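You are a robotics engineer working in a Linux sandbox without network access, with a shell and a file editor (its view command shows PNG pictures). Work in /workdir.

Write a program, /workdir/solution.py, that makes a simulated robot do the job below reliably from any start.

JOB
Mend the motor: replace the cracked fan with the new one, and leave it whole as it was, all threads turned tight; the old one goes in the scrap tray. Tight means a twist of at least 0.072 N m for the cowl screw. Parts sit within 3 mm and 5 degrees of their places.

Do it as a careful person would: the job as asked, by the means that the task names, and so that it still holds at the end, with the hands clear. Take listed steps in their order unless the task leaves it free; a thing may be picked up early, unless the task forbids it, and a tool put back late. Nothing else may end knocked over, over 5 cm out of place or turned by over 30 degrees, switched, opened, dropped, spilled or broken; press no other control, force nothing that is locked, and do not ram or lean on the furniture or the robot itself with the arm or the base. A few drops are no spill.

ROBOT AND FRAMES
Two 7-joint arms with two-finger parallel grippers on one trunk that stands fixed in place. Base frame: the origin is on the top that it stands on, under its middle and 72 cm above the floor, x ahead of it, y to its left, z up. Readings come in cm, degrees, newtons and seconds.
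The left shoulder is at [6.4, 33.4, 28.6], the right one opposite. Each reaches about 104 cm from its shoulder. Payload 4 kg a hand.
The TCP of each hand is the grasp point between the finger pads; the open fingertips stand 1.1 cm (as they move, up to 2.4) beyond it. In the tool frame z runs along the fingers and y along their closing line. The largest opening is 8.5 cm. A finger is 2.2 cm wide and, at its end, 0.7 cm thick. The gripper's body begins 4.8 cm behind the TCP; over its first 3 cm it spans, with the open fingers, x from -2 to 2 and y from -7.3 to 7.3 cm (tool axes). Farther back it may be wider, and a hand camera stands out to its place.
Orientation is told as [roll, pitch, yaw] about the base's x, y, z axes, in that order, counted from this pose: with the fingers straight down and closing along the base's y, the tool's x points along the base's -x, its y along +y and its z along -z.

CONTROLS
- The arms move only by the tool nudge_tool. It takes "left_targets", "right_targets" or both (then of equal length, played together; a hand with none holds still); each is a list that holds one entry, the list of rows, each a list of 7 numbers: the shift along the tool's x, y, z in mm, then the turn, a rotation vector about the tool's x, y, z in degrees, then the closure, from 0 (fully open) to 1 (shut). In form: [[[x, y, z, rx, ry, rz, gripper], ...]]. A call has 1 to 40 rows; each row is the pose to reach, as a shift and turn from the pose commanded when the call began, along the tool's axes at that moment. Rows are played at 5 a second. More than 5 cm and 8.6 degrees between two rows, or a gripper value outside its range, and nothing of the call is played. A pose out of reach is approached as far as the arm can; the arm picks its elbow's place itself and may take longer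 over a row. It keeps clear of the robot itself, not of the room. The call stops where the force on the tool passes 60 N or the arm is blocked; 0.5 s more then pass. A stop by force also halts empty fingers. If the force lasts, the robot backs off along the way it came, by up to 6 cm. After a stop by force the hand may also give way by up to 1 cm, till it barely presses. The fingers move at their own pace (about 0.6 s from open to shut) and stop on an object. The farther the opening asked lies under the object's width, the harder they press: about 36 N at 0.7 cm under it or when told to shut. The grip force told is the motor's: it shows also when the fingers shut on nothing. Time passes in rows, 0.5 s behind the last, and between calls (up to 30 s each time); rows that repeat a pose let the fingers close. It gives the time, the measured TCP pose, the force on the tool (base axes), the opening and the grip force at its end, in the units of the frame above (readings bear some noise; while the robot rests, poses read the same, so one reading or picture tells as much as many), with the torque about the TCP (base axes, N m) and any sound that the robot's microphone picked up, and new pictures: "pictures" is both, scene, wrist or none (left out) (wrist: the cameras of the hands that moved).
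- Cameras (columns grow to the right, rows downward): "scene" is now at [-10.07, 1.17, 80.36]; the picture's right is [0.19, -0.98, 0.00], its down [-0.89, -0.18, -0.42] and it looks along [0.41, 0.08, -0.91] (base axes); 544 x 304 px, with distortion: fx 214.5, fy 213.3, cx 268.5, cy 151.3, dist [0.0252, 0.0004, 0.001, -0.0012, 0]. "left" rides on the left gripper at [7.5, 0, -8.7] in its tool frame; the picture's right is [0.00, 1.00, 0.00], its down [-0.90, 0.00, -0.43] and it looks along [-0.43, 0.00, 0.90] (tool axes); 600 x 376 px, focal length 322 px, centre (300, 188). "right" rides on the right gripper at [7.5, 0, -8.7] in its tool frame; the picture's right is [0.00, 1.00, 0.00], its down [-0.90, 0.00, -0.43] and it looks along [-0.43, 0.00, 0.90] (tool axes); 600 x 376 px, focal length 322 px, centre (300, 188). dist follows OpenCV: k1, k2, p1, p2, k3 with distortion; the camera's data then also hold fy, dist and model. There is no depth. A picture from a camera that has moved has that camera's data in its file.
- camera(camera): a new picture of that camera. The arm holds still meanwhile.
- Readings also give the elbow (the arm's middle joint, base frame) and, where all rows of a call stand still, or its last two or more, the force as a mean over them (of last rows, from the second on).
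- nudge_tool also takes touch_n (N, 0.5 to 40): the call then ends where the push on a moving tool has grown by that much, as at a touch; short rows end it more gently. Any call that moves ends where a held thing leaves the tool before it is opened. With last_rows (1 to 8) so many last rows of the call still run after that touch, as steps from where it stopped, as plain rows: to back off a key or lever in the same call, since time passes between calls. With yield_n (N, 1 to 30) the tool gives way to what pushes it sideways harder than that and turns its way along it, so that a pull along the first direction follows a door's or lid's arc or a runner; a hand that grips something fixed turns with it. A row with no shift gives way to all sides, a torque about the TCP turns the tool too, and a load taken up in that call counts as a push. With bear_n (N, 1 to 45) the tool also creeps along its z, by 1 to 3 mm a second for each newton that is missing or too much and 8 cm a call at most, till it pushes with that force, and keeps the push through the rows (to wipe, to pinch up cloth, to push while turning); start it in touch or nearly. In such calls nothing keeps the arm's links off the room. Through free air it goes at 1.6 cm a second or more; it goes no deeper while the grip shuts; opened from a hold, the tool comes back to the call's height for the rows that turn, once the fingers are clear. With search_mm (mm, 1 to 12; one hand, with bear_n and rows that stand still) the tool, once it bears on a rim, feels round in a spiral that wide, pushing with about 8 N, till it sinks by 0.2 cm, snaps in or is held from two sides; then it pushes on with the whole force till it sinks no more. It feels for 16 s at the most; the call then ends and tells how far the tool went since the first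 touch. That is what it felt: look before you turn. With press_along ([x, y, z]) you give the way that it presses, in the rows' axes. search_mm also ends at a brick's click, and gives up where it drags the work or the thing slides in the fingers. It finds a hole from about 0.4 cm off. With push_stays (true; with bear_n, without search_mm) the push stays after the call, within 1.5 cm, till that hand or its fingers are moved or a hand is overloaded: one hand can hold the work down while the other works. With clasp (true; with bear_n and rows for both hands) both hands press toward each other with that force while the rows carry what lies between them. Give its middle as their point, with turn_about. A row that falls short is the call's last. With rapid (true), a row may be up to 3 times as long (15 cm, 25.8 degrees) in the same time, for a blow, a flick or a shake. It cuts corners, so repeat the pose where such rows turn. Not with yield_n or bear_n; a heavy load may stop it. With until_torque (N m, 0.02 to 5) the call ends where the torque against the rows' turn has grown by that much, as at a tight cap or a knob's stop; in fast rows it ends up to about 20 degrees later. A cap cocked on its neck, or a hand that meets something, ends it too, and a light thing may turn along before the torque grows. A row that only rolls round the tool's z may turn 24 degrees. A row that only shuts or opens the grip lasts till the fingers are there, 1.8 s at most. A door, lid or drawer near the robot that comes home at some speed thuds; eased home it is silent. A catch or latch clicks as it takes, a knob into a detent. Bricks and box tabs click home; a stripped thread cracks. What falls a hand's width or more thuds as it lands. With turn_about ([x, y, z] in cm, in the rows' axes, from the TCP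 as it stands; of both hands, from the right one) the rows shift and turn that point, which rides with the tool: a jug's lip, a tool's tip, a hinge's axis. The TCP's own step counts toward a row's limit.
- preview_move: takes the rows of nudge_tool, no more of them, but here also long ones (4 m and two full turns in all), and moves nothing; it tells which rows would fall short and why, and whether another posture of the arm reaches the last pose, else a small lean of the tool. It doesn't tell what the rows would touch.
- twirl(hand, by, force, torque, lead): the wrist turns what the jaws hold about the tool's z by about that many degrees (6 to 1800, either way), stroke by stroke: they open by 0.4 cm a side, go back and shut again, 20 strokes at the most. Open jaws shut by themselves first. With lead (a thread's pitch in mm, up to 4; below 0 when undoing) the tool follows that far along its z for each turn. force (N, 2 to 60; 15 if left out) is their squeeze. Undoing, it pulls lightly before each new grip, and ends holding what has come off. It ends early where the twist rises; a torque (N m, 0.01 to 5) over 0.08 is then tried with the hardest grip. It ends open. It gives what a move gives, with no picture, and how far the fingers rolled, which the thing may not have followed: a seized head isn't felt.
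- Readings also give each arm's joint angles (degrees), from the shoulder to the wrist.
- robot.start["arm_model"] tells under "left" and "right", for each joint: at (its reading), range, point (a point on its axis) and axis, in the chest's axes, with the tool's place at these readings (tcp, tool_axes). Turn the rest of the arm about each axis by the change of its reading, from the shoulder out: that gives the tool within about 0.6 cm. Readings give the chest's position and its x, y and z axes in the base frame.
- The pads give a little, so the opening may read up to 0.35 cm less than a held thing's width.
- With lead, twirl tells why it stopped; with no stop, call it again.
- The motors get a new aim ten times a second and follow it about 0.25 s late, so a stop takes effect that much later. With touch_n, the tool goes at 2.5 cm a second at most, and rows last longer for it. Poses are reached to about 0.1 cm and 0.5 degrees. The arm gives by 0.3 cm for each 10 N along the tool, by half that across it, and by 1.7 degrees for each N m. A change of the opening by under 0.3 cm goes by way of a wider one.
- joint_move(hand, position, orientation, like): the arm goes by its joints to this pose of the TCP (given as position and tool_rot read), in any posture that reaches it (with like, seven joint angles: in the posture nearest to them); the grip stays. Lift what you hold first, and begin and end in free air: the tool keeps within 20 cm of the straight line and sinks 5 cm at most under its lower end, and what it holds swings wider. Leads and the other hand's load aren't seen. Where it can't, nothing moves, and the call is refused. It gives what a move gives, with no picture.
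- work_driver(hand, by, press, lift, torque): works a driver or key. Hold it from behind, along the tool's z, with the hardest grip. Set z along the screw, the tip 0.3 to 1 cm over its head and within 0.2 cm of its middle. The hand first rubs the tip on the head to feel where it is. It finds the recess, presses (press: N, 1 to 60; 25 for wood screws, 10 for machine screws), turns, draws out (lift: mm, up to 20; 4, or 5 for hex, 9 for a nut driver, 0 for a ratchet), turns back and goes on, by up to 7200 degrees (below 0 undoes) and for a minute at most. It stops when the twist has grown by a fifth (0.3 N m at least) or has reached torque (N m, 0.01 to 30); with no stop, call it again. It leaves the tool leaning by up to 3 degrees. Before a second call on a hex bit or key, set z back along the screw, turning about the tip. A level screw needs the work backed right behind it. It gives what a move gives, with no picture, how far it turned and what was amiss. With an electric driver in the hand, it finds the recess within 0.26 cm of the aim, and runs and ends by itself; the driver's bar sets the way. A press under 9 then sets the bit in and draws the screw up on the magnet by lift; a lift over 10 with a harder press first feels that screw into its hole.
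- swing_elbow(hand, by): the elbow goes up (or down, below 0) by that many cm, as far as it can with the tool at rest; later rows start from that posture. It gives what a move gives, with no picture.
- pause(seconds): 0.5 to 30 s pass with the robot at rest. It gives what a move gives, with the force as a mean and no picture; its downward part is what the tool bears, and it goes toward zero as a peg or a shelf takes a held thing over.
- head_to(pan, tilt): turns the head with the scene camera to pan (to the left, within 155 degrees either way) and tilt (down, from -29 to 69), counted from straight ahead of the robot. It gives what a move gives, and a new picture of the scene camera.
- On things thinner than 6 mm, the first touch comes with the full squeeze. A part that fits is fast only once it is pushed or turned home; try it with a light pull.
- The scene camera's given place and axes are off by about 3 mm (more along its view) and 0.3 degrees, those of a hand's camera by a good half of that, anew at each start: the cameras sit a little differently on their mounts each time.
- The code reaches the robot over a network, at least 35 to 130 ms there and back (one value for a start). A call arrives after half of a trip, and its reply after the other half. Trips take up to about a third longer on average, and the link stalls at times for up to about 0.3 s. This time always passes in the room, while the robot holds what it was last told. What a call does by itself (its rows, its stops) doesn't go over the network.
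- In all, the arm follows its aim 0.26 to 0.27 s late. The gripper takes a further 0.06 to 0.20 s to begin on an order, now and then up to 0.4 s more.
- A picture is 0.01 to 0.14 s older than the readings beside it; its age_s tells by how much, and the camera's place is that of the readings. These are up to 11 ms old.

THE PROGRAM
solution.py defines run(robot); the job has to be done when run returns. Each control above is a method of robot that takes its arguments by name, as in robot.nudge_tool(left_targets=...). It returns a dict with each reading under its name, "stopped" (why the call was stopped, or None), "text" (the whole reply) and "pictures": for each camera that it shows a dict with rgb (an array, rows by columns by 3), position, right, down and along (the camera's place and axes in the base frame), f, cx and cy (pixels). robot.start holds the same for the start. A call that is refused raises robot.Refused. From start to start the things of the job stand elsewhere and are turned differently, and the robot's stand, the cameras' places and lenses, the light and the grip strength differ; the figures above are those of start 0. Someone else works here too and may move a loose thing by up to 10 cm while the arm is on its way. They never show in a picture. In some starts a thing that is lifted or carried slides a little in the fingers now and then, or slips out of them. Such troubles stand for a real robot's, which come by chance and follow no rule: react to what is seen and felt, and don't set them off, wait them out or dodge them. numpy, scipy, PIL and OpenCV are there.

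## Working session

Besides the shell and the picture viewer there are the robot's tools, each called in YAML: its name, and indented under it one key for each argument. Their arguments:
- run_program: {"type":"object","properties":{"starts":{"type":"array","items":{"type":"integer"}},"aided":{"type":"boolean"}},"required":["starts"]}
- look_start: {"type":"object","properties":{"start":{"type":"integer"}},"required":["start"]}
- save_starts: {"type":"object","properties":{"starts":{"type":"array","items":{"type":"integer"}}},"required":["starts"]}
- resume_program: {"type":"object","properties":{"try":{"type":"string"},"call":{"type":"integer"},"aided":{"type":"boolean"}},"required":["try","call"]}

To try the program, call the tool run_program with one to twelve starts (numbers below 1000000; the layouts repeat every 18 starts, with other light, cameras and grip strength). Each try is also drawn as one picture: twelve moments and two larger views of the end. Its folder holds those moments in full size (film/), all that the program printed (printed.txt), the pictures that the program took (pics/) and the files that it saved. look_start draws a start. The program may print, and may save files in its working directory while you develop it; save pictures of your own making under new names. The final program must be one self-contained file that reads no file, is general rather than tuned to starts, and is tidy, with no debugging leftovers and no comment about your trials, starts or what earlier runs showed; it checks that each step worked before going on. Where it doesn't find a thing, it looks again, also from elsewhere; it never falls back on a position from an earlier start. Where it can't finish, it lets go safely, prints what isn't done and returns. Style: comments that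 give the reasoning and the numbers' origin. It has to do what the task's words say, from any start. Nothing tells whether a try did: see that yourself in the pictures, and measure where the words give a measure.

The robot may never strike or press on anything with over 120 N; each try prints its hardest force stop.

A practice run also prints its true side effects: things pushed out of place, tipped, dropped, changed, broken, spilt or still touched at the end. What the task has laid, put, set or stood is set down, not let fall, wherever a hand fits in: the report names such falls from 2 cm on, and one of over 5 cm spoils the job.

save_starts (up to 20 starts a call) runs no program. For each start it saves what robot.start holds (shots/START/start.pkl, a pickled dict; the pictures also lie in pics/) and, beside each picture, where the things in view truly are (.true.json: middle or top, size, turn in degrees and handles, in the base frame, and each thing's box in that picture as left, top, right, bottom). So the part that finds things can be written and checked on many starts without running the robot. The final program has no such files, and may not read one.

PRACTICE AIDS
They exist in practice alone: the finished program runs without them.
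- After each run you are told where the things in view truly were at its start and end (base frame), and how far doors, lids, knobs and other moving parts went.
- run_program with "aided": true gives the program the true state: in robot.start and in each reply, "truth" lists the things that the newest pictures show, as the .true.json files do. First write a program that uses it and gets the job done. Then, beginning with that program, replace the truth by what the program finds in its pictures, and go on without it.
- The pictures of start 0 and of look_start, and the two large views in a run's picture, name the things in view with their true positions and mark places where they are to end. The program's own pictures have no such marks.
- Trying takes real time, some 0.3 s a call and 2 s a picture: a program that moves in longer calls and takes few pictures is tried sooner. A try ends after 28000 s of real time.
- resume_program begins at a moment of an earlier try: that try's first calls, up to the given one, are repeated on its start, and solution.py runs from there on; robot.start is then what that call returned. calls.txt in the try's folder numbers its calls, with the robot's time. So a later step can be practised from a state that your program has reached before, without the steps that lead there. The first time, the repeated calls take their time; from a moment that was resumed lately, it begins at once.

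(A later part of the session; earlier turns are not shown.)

run_program:
  starts: [82,89,92,93,94,95,96,97,98,99,100,101]

```text
start 82: the program ran to its end; ended at 436 s after 241 calls; force stops 0; side effects: none; picture: runs/057_start82/film.png
truly, at the start (base frame, cm): new fan middle [35.7, -12.7, 1.1], turned 56.0 degrees; fan cowl middle [19.8, 5.7, 14.7], turned 135.0 degrees; cracked fan middle [19.8, 5.7, 14.0], turned 135.0 degrees; scrap tray top [28.6, -27.7, 0.4], turned 41.0 degrees; scrap tray middle [28.6, -27.7, 2.0], turned 131.0 degrees
truly, at the end (base frame, cm): new fan middle [19.7, 5.7, 14.0], turned 135.0 degrees; fan cowl middle [19.8, 5.7, 14.7], turned 135.0 degrees; cowl screw middle [23.9, 1.6, 12.5], turned 142.0 degrees; cracked fan middle [28.7, -27.5, 1.5], turned 135.0 degrees; scrap tray top [28.6, -27.7, 0.4], turned 41.0 degrees; electric cross screwdriver middle [-4.2, 19.7, 15.9], turned 135.0 degrees; scrap tray middle [28.6, -27.7, 2.0], turned 131.0 degrees; yellow cowls bin middle [31.1, -70.7, 4.5], turned 137.0 degrees; leaflet middle [-18.1, -10.0, 13.3], turned 131.0 degrees
truly, parts that move: way bar (green end pushed in: it drives in; red: o slides from -5 (shut) to 5 (open) mm: -5 at the start, -5 to 5 on the way, -5 at the end; electric cross screwdriver shaft turns from 0 (shut) to 360 (open) degrees: -0 at the start, -0 to 8288.4 on the way, 3433.5 at the end
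The motor is mended, and the cracked fan is in the scrap tray.

start 89: the program ran to its end; ended at 419 s after 213 calls; force stops 0; side effects: none; picture: runs/057_start89/film.png
truly, at the start (base frame, cm): new fan middle [33.4, 59.2, 1.1], turned -62.0 degrees; fan cowl middle [26.2, 44.5, 14.7], turned -135.0 degrees; cowl screw middle [30.3, 48.6, 12.5], turned -135.0 degrees; cracked fan middle [26.2, 44.5, 14.0], turned -135.0 degrees; scrap tray top [59.4, 42.6, 0.4], turned 142.0 degrees; leaflet middle [41.2, 9.3, 13.3], turned -148.0 degrees; electric cross screwdriver middle [12.1, 20.4, 15.9], turned -135.0 degrees
truly, at the end (base frame, cm): new fan middle [26.1, 44.5, 14.0], turned -135.0 degrees; fan cowl middle [26.1, 44.6, 14.7], turned -135.0 degrees; cowl screw middle [30.3, 48.6, 12.5], turned 84.0 degrees; cracked fan middle [58.4, 42.5, 1.5], turned -150.0 degrees; scrap tray top [59.4, 42.6, 0.4], turned 142.0 degrees; leaflet middle [41.2, 9.3, 13.3], turned -148.0 degrees; electric cross screwdriver middle [12.4, 20.5, 15.9], turned -135.0 degrees; way bar (green end pushed in: it drives in; red: o middle [12.6, 20.2, 10.8], slid to -0.5 (shut -0.5, open 0.5); scrap tray middle [59.4, 42.6, 2.0], turned -128.0 degrees
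truly, parts that move: electric cross screwdriver shaft turns from 0 (shut) to 360 (open) degrees: -0 at the start, -0 to 8733.5 on the way, 4010.6 at the end; way bar (green end pushed in: it drives in; red: o slides from -5 (shut) to 5 (open) mm: -5 at the start, -5 to 5 on the way, -5 at the end
The motor is mended, and the cracked fan is in the scrap tray.

start 92: the program ran to its end; ended at 439 s after 242 calls; force stops 0; side effects: none; picture: runs/057_start92/film.png
truly, at the start (base frame, cm): new fan middle [29.5, 10.0, 1.1], turned 110.0 degrees; fan cowl middle [44.5, 19.1, 14.7], turned 45.0 degrees; cowl screw middle [40.4, 15.0, 12.5], turned 45.0 degrees; cowl screw middle [48.6, 23.2, 12.5], turned 45.0 degrees; cracked fan middle [44.5, 19.1, 14.0], turned 45.0 degrees; scrap tray top [11.9, 12.6, 0.4], turned -40.0 degrees; electric cross screwdriver middle [58.6, 43.2, 15.9], turned 45.0 degrees; way bar (green end pushed in: it drives in; red: o middle [58.3, 43.6, 10.8], slid to -0.5 (shut -0.5, open 0.5); leaflet middle [30.4, 51.1, 13.3], turned 22.0 degrees; scrap tray middle [11.9, 12.6, 2.0], turned 50.0 degrees
truly, at the end (base frame, cm): new fan middle [44.6, 19.1, 14.0], turned -135.0 degrees; fan cowl middle [44.6, 19.1, 14.7], turned 45.0 degrees; cowl screw middle [40.4, 15.0, 12.5], turned -118.0 degrees; cowl screw middle [48.6, 23.2, 12.5], turned -80.0 degrees; cracked fan middle [12.1, 12.4, 1.5], turned -4.0 degrees; scrap tray top [11.9, 12.6, 0.4], turned -40.0 degrees; electric cross screwdriver middle [58.3, 43.1, 15.9], turned 45.0 degrees; leaflet middle [30.4, 51.1, 13.3], turned 22.0 degrees; scrap tray middle [11.9, 12.6, 2.0], turned 50.0 degrees
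truly, parts that move: way bar (green end pushed in: it drives in; red: o slides from -5 (shut) to 5 (open) mm: -5 at the start, -5 to 5 on the way, -5 at the end; electric cross screwdriver shaft turns from 0 (shut) to 360 (open) degrees: -0 at the start, -0.1 to 8643.6 on the way, 3901.5 at the end
The motor is mended, and the cracked fan is in the scrap tray.

start 93: the program ran to its end; ended at 433 s after 241 calls; force stops 0; side effects: none; picture: runs/057_start93/film.png
truly, at the start (base frame, cm): new fan middle [41.8, 64.3, 1.1], turned -39.0 degrees; fan cowl middle [26.2, 44.5, 14.7], turned -135.0 degrees; cowl screw middle [30.3, 48.6, 12.5], turned -135.0 degrees; cracked fan middle [26.2, 44.5, 14.0], turned -135.0 degrees; scrap tray top [52.0, 39.0, 0.4], turned 99.0 degrees; leaflet middle [33.5, -0.5, 13.3], turned -132.0 degrees; electric cross screwdriver middle [12.1, 20.4, 15.9], turned -135.0 degrees; scrap tray middle [52.0, 39.0, 2.0], turned -171.0 degrees
truly, at the end (base frame, cm): new fan middle [26.2, 44.5, 14.0], turned 45.0 degrees; fan cowl middle [26.1, 44.5, 14.7], turned -135.0 degrees; cowl screw middle [30.3, 48.6, 12.5], turned 95.0 degrees; cracked fan middle [51.6, 39.1, 1.5], turned -150.0 degrees; scrap tray top [52.0, 39.0, 0.4], turned 99.0 degrees; leaflet middle [33.5, -0.5, 13.3], turned -132.0 degrees; electric cross screwdriver middle [12.2, 20.4, 15.9], turned -135.0 degrees; scrap tray middle [52.0, 39.0, 2.0], turned -171.0 degrees
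truly, parts that move: electric cross screwdriver shaft turns from 0 (shut) to 360 (open) degrees: -0 at the start, -0 to 8582.2 on the way, 3688.4 at the end; way bar (green end pushed in: it drives in; red: o slides from -5 (shut) to 5 (open) mm: -5 at the start, -5 to 5 on the way, -5 at the end
The motor is mended, and the cracked fan is in the scrap tray.

start 94: the program ran to its end; ended at 537 s after 266 calls; force stops 0; side effects: none; picture: runs/057_start94/film.png
truly, at the start (base frame, cm): new fan middle [42.3, -13.2, 1.1], turned 28.0 degrees; fan cowl middle [23.3, 2.1, 14.7], turned 135.0 degrees; cowl screw middle [27.4, -2.0, 12.5], turned 135.0 degrees; cracked fan middle [23.3, 2.1, 14.0], turned 135.0 degrees; scrap tray top [16.4, -22.9, 0.4], turned 48.0 degrees; scrap tray middle [16.4, -22.9, 2.0], turned 138.0 degrees; electric cross screwdriver middle [-0.8, 16.2, 15.9], turned 135.0 degrees
truly, at the end (base frame, cm): new fan middle [23.4, 2.2, 14.0], turned -45.0 degrees; fan cowl middle [23.3, 2.2, 14.7], turned 135.0 degrees; cowl screw middle [27.4, -2.0, 12.5], turned 20.0 degrees; cracked fan middle [16.4, -22.7, 1.5], turned 135.0 degrees; scrap tray top [16.4, -22.9, 0.4], turned 48.0 degrees; electric cross screwdriver middle [-0.7, 15.9, 15.9], turned 135.0 degrees; scrap tray middle [16.4, -22.9, 2.0], turned 138.0 degrees
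truly, parts that move: electric cross screwdriver shaft turns from 0 (shut) to 360 (open) degrees: -0 at the start, -0 to 8547.2 on the way, 3664.7 at the end; way bar (green end pushed in: it drives in; red: o slides from -5 (shut) to 5 (open) mm: -5 at the start, -5 to 5 on the way, -5 at the end
Starting over, as the cracked fan slipped out of the fingers.
Starting over, as the cracked fan slipped out of the fingers.
The motor is mended, and the cracked fan is in the scrap tray.

start 95: the program ran to its end; ended at 444 s after 249 calls; force stops 0; side effects: none; picture: runs/057_start95/film.png
truly, at the start (base frame, cm): new fan middle [41.9, 52.1, 1.1], turned -25.0 degrees; fan cowl middle [26.2, 44.5, 14.7], turned -135.0 degrees; cracked fan middle [26.2, 44.5, 14.0], turned -135.0 degrees; scrap tray top [56.0, 42.2, 0.4], turned 162.0 degrees; leaflet middle [42.0, 3.4, 13.3], turned -145.0 degrees; electric cross screwdriver middle [12.1, 20.4, 15.9], turned -135.0 degrees; scrap tray middle [56.0, 42.2, 2.0], turned -108.0 degrees
truly, at the end (base frame, cm): new fan middle [26.2, 44.6, 14.0], turned 45.0 degrees; fan cowl middle [26.2, 44.6, 14.7], turned -135.0 degrees; cowl screw middle [30.3, 48.6, 12.5], turned 83.0 degrees; cracked fan middle [56.0, 42.2, 1.5], turned -149.0 degrees; scrap tray top [56.0, 42.2, 0.4], turned 162.0 degrees; leaflet middle [42.0, 3.4, 13.3], turned -145.0 degrees; electric cross screwdriver middle [12.1, 20.7, 15.9], turned -135.0 degrees; scrap tray middle [56.0, 42.2, 2.0], turned -108.0 degrees
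truly, parts that move: electric cross screwdriver shaft turns from 0 (shut) to 360 (open) degrees: -0 at the start, -0 to 8807 on the way, 3995.5 at the end; way bar (green end pushed in: it drives in; red: o slides from -5 (shut) to 5 (open) mm: -5 at the start, -5 to 5 on the way, -5 at the end
The motor is mended, and the cracked fan is in the scrap tray.

start 96: the program ran to its end; ended at 417 s after 224 calls; force stops 0; side effects: none; picture: runs/057_start96/film.png
truly, at the start (base frame, cm): new fan middle [38.8, 56.8, 1.1], turned -25.0 degrees; fan cowl middle [26.2, 44.5, 14.7], turned -135.0 degrees; cowl screw middle [30.3, 48.6, 12.5], turned -135.0 degrees; cracked fan middle [26.2, 44.5, 14.0], turned -135.0 degrees; scrap tray top [56.7, 45.2, 0.4], turned 148.0 degrees; leaflet middle [38.8, 14.1, 13.3], turned -128.0 degrees; electric cross screwdriver middle [12.1, 20.4, 15.9], turned -135.0 degrees
truly, at the end (base frame, cm): new fan middle [26.2, 44.5, 14.0], turned 45.0 degrees; fan cowl middle [26.1, 44.5, 14.7], turned -135.0 degrees; cowl screw middle [30.3, 48.6, 12.5], turned 42.0 degrees; cracked fan middle [56.0, 45.2, 1.5], turned -150.0 degrees; scrap tray top [56.7, 45.2, 0.4], turned 148.0 degrees; leaflet middle [38.8, 14.1, 13.3], turned -128.0 degrees; electric cross screwdriver middle [12.1, 20.7, 15.9], turned -135.0 degrees; way bar (green end pushed in: it drives in; red: o middle [12.4, 20.3, 10.9], slid to -0.5 (shut -0.5, open 0.5); scrap tray middle [56.7, 45.2, 2.0], turned -122.0 degrees
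truly, parts that move: electric cross screwdriver shaft turns from 0 (shut) to 360 (open) degrees: -0 at the start, -0 to 8903.5 on the way, 4120.6 at the end; way bar (green end pushed in: it drives in; red: o slides from -5 (shut) to 5 (open) mm: -5 at the start, -5 to 5 on the way, -5 at the end
The motor is mended, and the cracked fan is in the scrap tray.

start 97: the program ran to its end; ended at 429 s after 245 calls; force stops 0; side effects: none; picture: runs/057_start97/film.png
truly, at the start (base frame, cm): new fan middle [25.0, -5.3, 1.1], turned 29.0 degrees; fan cowl middle [37.5, 12.0, 14.7], turned 45.0 degrees; cowl screw middle [33.4, 7.9, 12.5], turned 45.0 degrees; cowl screw middle [41.6, 16.1, 12.5], turned 45.0 degrees; cracked fan middle [37.5, 12.0, 14.0], turned 45.0 degrees; scrap tray top [17.9, 21.4, 0.4], turned -71.0 degrees; electric cross screwdriver middle [51.5, 36.2, 15.9], turned 45.0 degrees; way bar (green end pushed in: it drives in; red: o middle [51.2, 36.5, 10.8], slid to -0.5 (shut -0.5, open 0.5); scrap tray middle [17.9, 21.4, 2.0], turned 19.0 degrees
truly, at the end (base frame, cm): new fan middle [37.5, 12.0, 14.0], turned 45.0 degrees; fan cowl middle [37.5, 12.1, 14.7], turned 45.0 degrees; cowl screw middle [33.4, 7.9, 12.5], turned -76.0 degrees; cowl screw middle [41.6, 16.1, 12.5], turned -57.0 degrees; cracked fan middle [18.3, 21.0, 1.5], turned 60.0 degrees; scrap tray top [17.9, 21.4, 0.4], turned -71.0 degrees; electric cross screwdriver middle [51.4, 36.1, 15.9], turned 45.0 degrees; scrap tray middle [17.9, 21.4, 2.0], turned 19.0 degrees; electric cross screwdriver shaft middle [51.5, 36.1, 5.5], turned to 3133.8 degrees (shut 0.0, open 360.0)
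truly, parts that move: way bar (green end pushed in: it drives in; red: o slides from -5 (shut) to 5 (open) mm: -5 at the start, -5 to 5 on the way, -5 at the end; electric cross screwdriver shaft turns from 0 (shut) to 360 (open) degrees: -0 at the start, -0 to 7904.5 on the way, 3133.8 at the end
The motor is mended, and the cracked fan is in the scrap tray.

start 98: the program ran to its end; ended at 448 s after 260 calls; force stops 0; side effects: none; picture: runs/057_start98/film.png
truly, at the start (base frame, cm): new fan middle [34.0, -2.7, 1.1], turned -106.0 degrees; fan cowl middle [44.5, 19.1, 14.7], turned 45.0 degrees; cowl screw middle [40.4, 15.0, 12.5], turned 45.0 degrees; cowl screw middle [48.6, 23.2, 12.5], turned 45.0 degrees; cracked fan middle [44.5, 19.1, 14.0], turned 45.0 degrees; scrap tray top [21.0, 23.5, 0.4], turned -60.0 degrees; electric cross screwdriver middle [58.6, 43.2, 15.9], turned 45.0 degrees; way bar (green end pushed in: it drives in; red: o middle [58.3, 43.6, 10.8], slid to -0.5 (shut -0.5, open 0.5); leaflet middle [22.0, 57.3, 13.3], turned 46.0 degrees; scrap tray middle [21.0, 23.5, 2.0], turned 30.0 degrees
truly, at the end (base frame, cm): new fan middle [44.5, 19.1, 14.0], turned -135.0 degrees; fan cowl middle [44.5, 19.1, 14.7], turned 45.0 degrees; cowl screw middle [40.4, 15.0, 12.5], turned 39.0 degrees; cowl screw middle [48.6, 23.2, 12.5], turned 128.0 degrees; cracked fan middle [21.8, 23.1, 1.5], turned 75.0 degrees; scrap tray top [21.0, 23.5, 0.4], turned -60.0 degrees; electric cross screwdriver middle [58.8, 43.1, 15.9], turned 45.0 degrees; scrap tray middle [21.0, 23.5, 2.0], turned 30.0 degrees
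truly, parts that move: way bar (green end pushed in: it drives in; red: o slides from -5 (shut) to 5 (open) mm: -5 at the start, -5 to 5 on the way, -5 at the end; electric cross screwdriver shaft turns from 0 (shut) to 360 (open) degrees: -0 at the start, -0 to 8243 on the way, 3515.9 at the end
The motor is mended, and the cracked fan is in the scrap tray.

start 99: the program ran to its end; ended at 423 s after 236 calls; force stops 0; side effects: none; picture: runs/057_start99/film.png
truly, at the start (base frame, cm): new fan middle [33.2, 59.3, 1.1], turned 84.0 degrees; fan cowl middle [26.2, 44.5, 14.7], turned -135.0 degrees; cracked fan middle [26.2, 44.5, 14.0], turned -135.0 degrees; scrap tray top [52.7, 35.4, 0.4], turned 134.0 degrees; leaflet middle [34.4, 3.1, 13.3], turned -149.0 degrees; electric cross screwdriver middle [12.1, 20.4, 15.9], turned -135.0 degrees; scrap tray middle [52.7, 35.4, 2.0], turned -136.0 degrees
truly, at the end (base frame, cm): new fan middle [26.1, 44.5, 14.0], turned 45.0 degrees; fan cowl middle [26.1, 44.5, 14.7], turned -135.0 degrees; cowl screw middle [30.3, 48.6, 12.5], turned 135.0 degrees; cracked fan middle [52.5, 35.4, 1.5], turned -165.0 degrees; scrap tray top [52.7, 35.4, 0.4], turned 134.0 degrees; leaflet middle [34.4, 3.1, 13.3], turned -149.0 degrees; electric cross screwdriver middle [12.2, 20.7, 15.9], turned -135.0 degrees; way bar (green end pushed in: it drives in; red: o middle [12.4, 20.3, 10.9], slid to -0.5 (shut -0.5, open 0.5); scrap tray middle [52.7, 35.4, 2.0], turned -136.0 degrees
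truly, parts that move: electric cross screwdriver shaft turns from 0 (shut) to 360 (open) degrees: -0 at the start, -0 to 8633.5 on the way, 3703.1 at the end; way bar (green end pushed in: it drives in; red: o slides from -5 (shut) to 5 (open) mm: -5 at the start, -5 to 5 on the way, -5 at the end
The motor is mended, and the cracked fan is in the scrap tray.

start 100: the program ran to its end; ended at 443 s after 224 calls; force stops 0; side effects: none; picture: runs/057_start100/film.png
truly, at the start (base frame, cm): new fan middle [35.7, -12.7, 1.1], turned 56.0 degrees; fan cowl middle [19.8, 5.7, 14.7], turned 135.0 degrees; cracked fan middle [19.8, 5.7, 14.0], turned 135.0 degrees; scrap tray top [28.6, -27.7, 0.4], turned 41.0 degrees; scrap tray middle [28.6, -27.7, 2.0], turned 131.0 degrees
truly, at the end (base frame, cm): new fan middle [19.7, 5.6, 14.0], turned 135.0 degrees; fan cowl middle [19.9, 5.6, 14.7], turned 135.0 degrees; cowl screw middle [23.9, 1.6, 12.5], turned 14.0 degrees; cracked fan middle [28.6, -27.5, 1.5], turned 135.0 degrees; scrap tray top [28.6, -27.7, 0.4], turned 41.0 degrees; electric cross screwdriver middle [-4.6, 19.8, 15.9], turned 135.0 degrees; scrap tray middle [28.6, -27.7, 2.0], turned 131.0 degrees; yellow cowls bin middle [31.1, -70.7, 4.5], turned 137.0 degrees; leaflet middle [-18.1, -10.0, 13.3], turned 131.0 degrees
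truly, parts that move: electric cross screwdriver shaft turns from 0 (shut) to 360 (open) degrees: -0 at the start, -0 to 8630.3 on the way, 3879.9 at the end; way bar (green end pushed in: it drives in; red: o slides from -5 (shut) to 5 (open) mm: -5 at the start, -5 to 5 on the way, -5 at the end
The motor is mended, and the cracked fan is in the scrap tray.

start 101: the program ran to its end; ended at 441 s after 228 calls; force stops 0; side effects: none; picture: runs/057_start101/film.png
truly, at the start (base frame, cm): new fan middle [28.8, -1.8, 1.1], turned -170.0 degrees; fan cowl middle [16.3, 9.2, 14.7], turned 135.0 degrees; cowl screw middle [20.4, 5.1, 12.5], turned 135.0 degrees; cracked fan middle [16.3, 9.2, 14.0], turned 135.0 degrees; scrap tray top [18.8, -20.3, 0.4], turned 64.0 degrees; scrap tray middle [18.8, -20.3, 2.0], turned 154.0 degrees; electric cross screwdriver middle [-7.9, 23.3, 15.9], turned 135.0 degrees
truly, at the end (base frame, cm): new fan middle [16.3, 9.2, 14.0], turned 134.0 degrees; fan cowl middle [16.3, 9.2, 14.7], turned 135.0 degrees; cowl screw middle [20.4, 5.1, 12.5], turned 43.0 degrees; cracked fan middle [18.6, -19.7, 1.5], turned 127.0 degrees; scrap tray top [18.8, -20.3, 0.4], turned 64.0 degrees; electric cross screwdriver middle [-7.8, 23.0, 15.9], turned 135.0 degrees; scrap tray middle [18.8, -20.3, 2.0], turned 154.0 degrees; leaflet middle [-17.0, -7.3, 13.3], turned 139.0 degrees; yellow cowls bin middle [27.6, -67.2, 4.5], turned 137.0 degrees
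truly, parts that move: way bar (green end pushed in: it drives in; red: o slides from -5 (shut) to 5 (open) mm: -5 at the start, -5 to 5 on the way, -5 at the end; electric cross screwdriver shaft turns from 0 (shut) to 360 (open) degrees: -0 at the start, -0 to 8674.5 on the way, 3907.3 at the end
The motor is mended, and the cracked fan is in the scrap tray.
```

```bash
cd /workdir; python3 dev/odd.py 057 | cut -c1-700; for f in runs/057_*/log.txt; do echo $f $(sed -n '/== tighten/,$p' $f | grep -c "torque grew") $(sed -n '/== tighten/,$p' $f | grep "bear 12.0 x20" | sed 's/.* \([0-9.]*\) *\]/\1/' | tr '\n' ' '); done; sed -n '/== tighten/,$p' runs/057_start99/log.txt | cut -c1-170 | sed -n 12,30p
```

```text
start82 | 3s str | 3s str | 28l str
start89 | 3s str
start92 | 3s str | 37l bear 6.0 x5 tip [ 5.55  0.01 13.78]
start93 | 3s str | 15l bear 3.0 x5 tip [-27.    -6.98   1.65] | 38l bear 6.0 x5 tip [-5.89  0.03 13.54]
start94 | 3s str | 22l stop: stopped in row 15 (left hand): the held thing left the tool; the commanded pose is now the [ 16.43 -22.66  11.27] [-0.2  0.5  1.1] | 22l Starting over, as the cracked fan slipped out of the fingers. | 27l nudge_tool ['heard: thud'] | 27l Starting over, as the cracked fan slipped out of the fingers.
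start95 | 3s str | 30l str
start96 | 
start97 | 3s str
start98 | 3s str | 15l bear 3.0 x5 tip [26.97  7.12  1.55] | 38l bear 6.0 x5 tip [-5.81  0.07 13.53]
start99 | 3s str
start100 | 15l bear 3.0 x5 tip [27.06  7.07  0.86] | 22l str | 30l str | 40l bear 6.0 x5 tip [-5.75 -0.04 13.67]
start101 | 3s str | 21l on_motor cracked fan: [ 0.02  0.04 12.97] h144.0 l[ 0.14 -0.43] #0.77
runs/057_start100/log.txt 4 13.14 13.09
runs/057_start101/log.txt 4 13.18 13.11
runs/057_start82/log.txt 4 13.18 13.22
runs/057_start89/log.txt 4 13.03 13.12
runs/057_start92/log.txt 4 13.08
runs/057_start93/log.txt 4 13.17 13.17
runs/057_start94/log.txt 4 13.08 13.11
runs/057_start95/log.txt 4 13.19 13.12
runs/057_start96/log.txt 4 13.17 13.09
runs/057_start97/log.txt 4 13.18 13.15
runs/057_start98/log.txt 4 13.14 13.15
runs/057_start99/log.txt 4 13.11 13.15
 36 336s l check_grip<set_way<tighten_screws [33.8 52.2 20.9] q [-23  11  14 115  -3  55 -97]
    held driver: [-0.02 -0.02 -0.05] h-0.2 l[0.05 0.07] #1.00
    way (np.True_, np.int64(1))
 37 343s l check_grip<bring<onto_screw<tighten<tighten_screws [30.2 48.5 35.9] q [-18  -4  14 100   1  83 -13]
    held driver: [ 0.05 -0.01  0.08] h0.0 l[ 0.18 -0.05] #1.00
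    bear 6.0 x5 tip [ 5.78 -0.   13.68]
    stop: stopped in row 29 (left hand): the torque grew by the amount asked; the commanded pose is  [30.36 48.79 31.79] [-0.2 -1.2  1.6]
    bear 12.0 x40 tip [ 5.85 -0.01 13.22]
    stop: stopped in row 4 (left hand): the torque grew by the amount asked; the commanded pose is n [30.41 48.87 31.68] [ 0.6 -0.8 -1.3]
    bear 12.0 x20 tip [ 5.91  0.01 13.11]
 38 363s l check_grip<bring<onto_screw<tighten<tighten_screws [22.  40.3 35.9] q [-12 -20   8 112   3  88   4]
    held driver: [ 0.16  0.05 -0.  ] h-0.0 l[-0.07 -0.42] #0.97
    bear 6.0 x5 tip [-5.79 -0.02 13.56]
    stop: stopped in row 27 (left hand): the torque grew by the amount asked; the commanded pose is  [22.1  40.47 31.78] [ 0.5 -0.2  1.3]
    bear 12.0 x40 tip [-5.76 -0.03 13.2 ]
    stop: stopped in row 5 (left hand): the torque grew by the amount asked; the commanded pose is n [22.1  40.51 31.73] [ 1.  -0.1 -1.5]
    bear 12.0 x20 tip [-5.72 -0.04 13.15]
 39 377s l check_grip<tighten_screws [22.  40.5 36.7] q [-10 -20  10 111   3  89   9]
    held driver: [0.17 0.02 0.  ] h0.2 l[ 0.13 -0.51] #0.99
```

View /workdir/runs/057_start94/film.png

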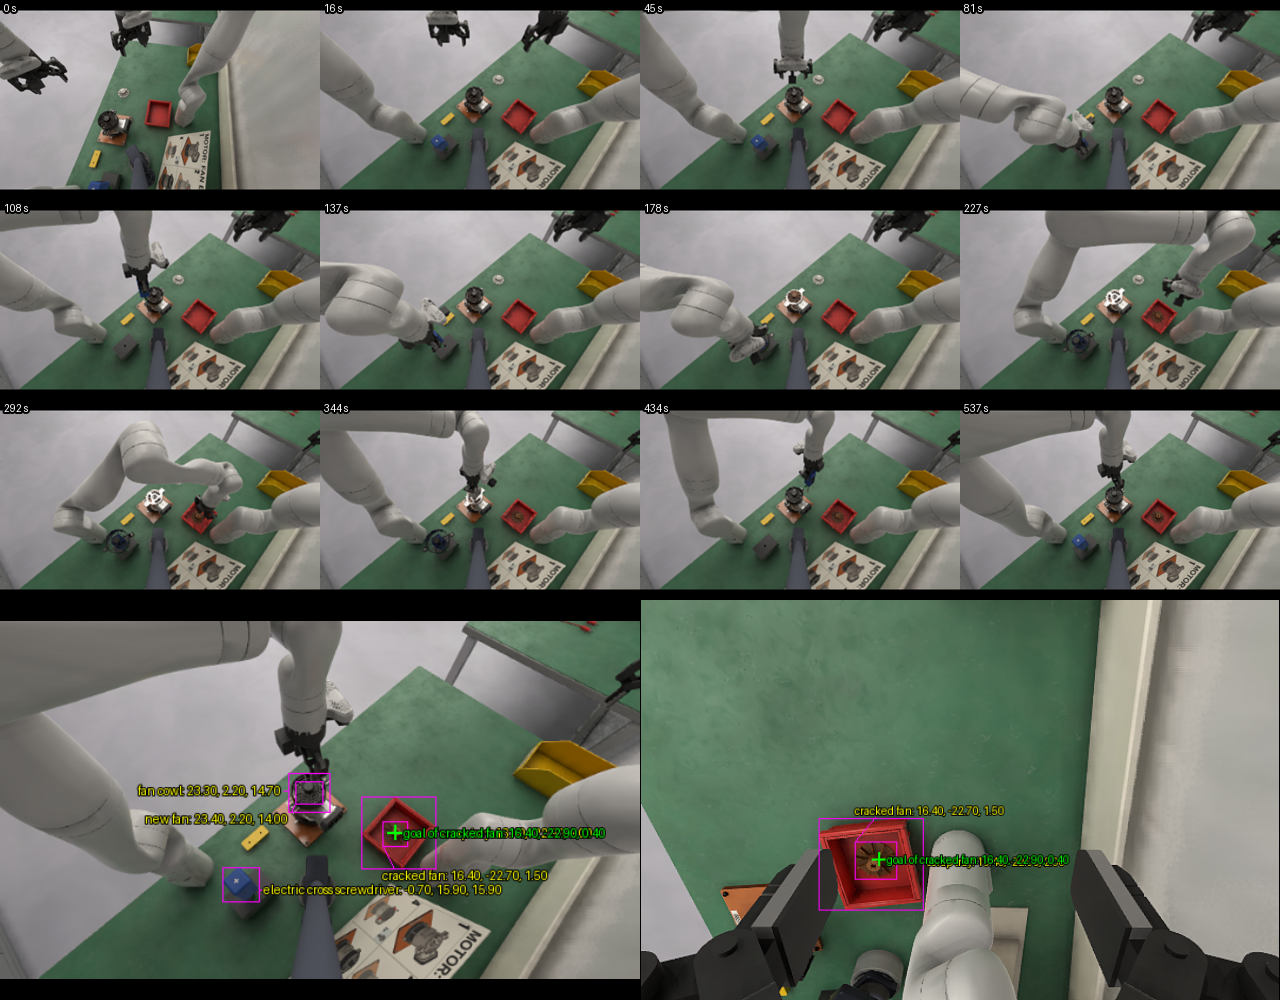

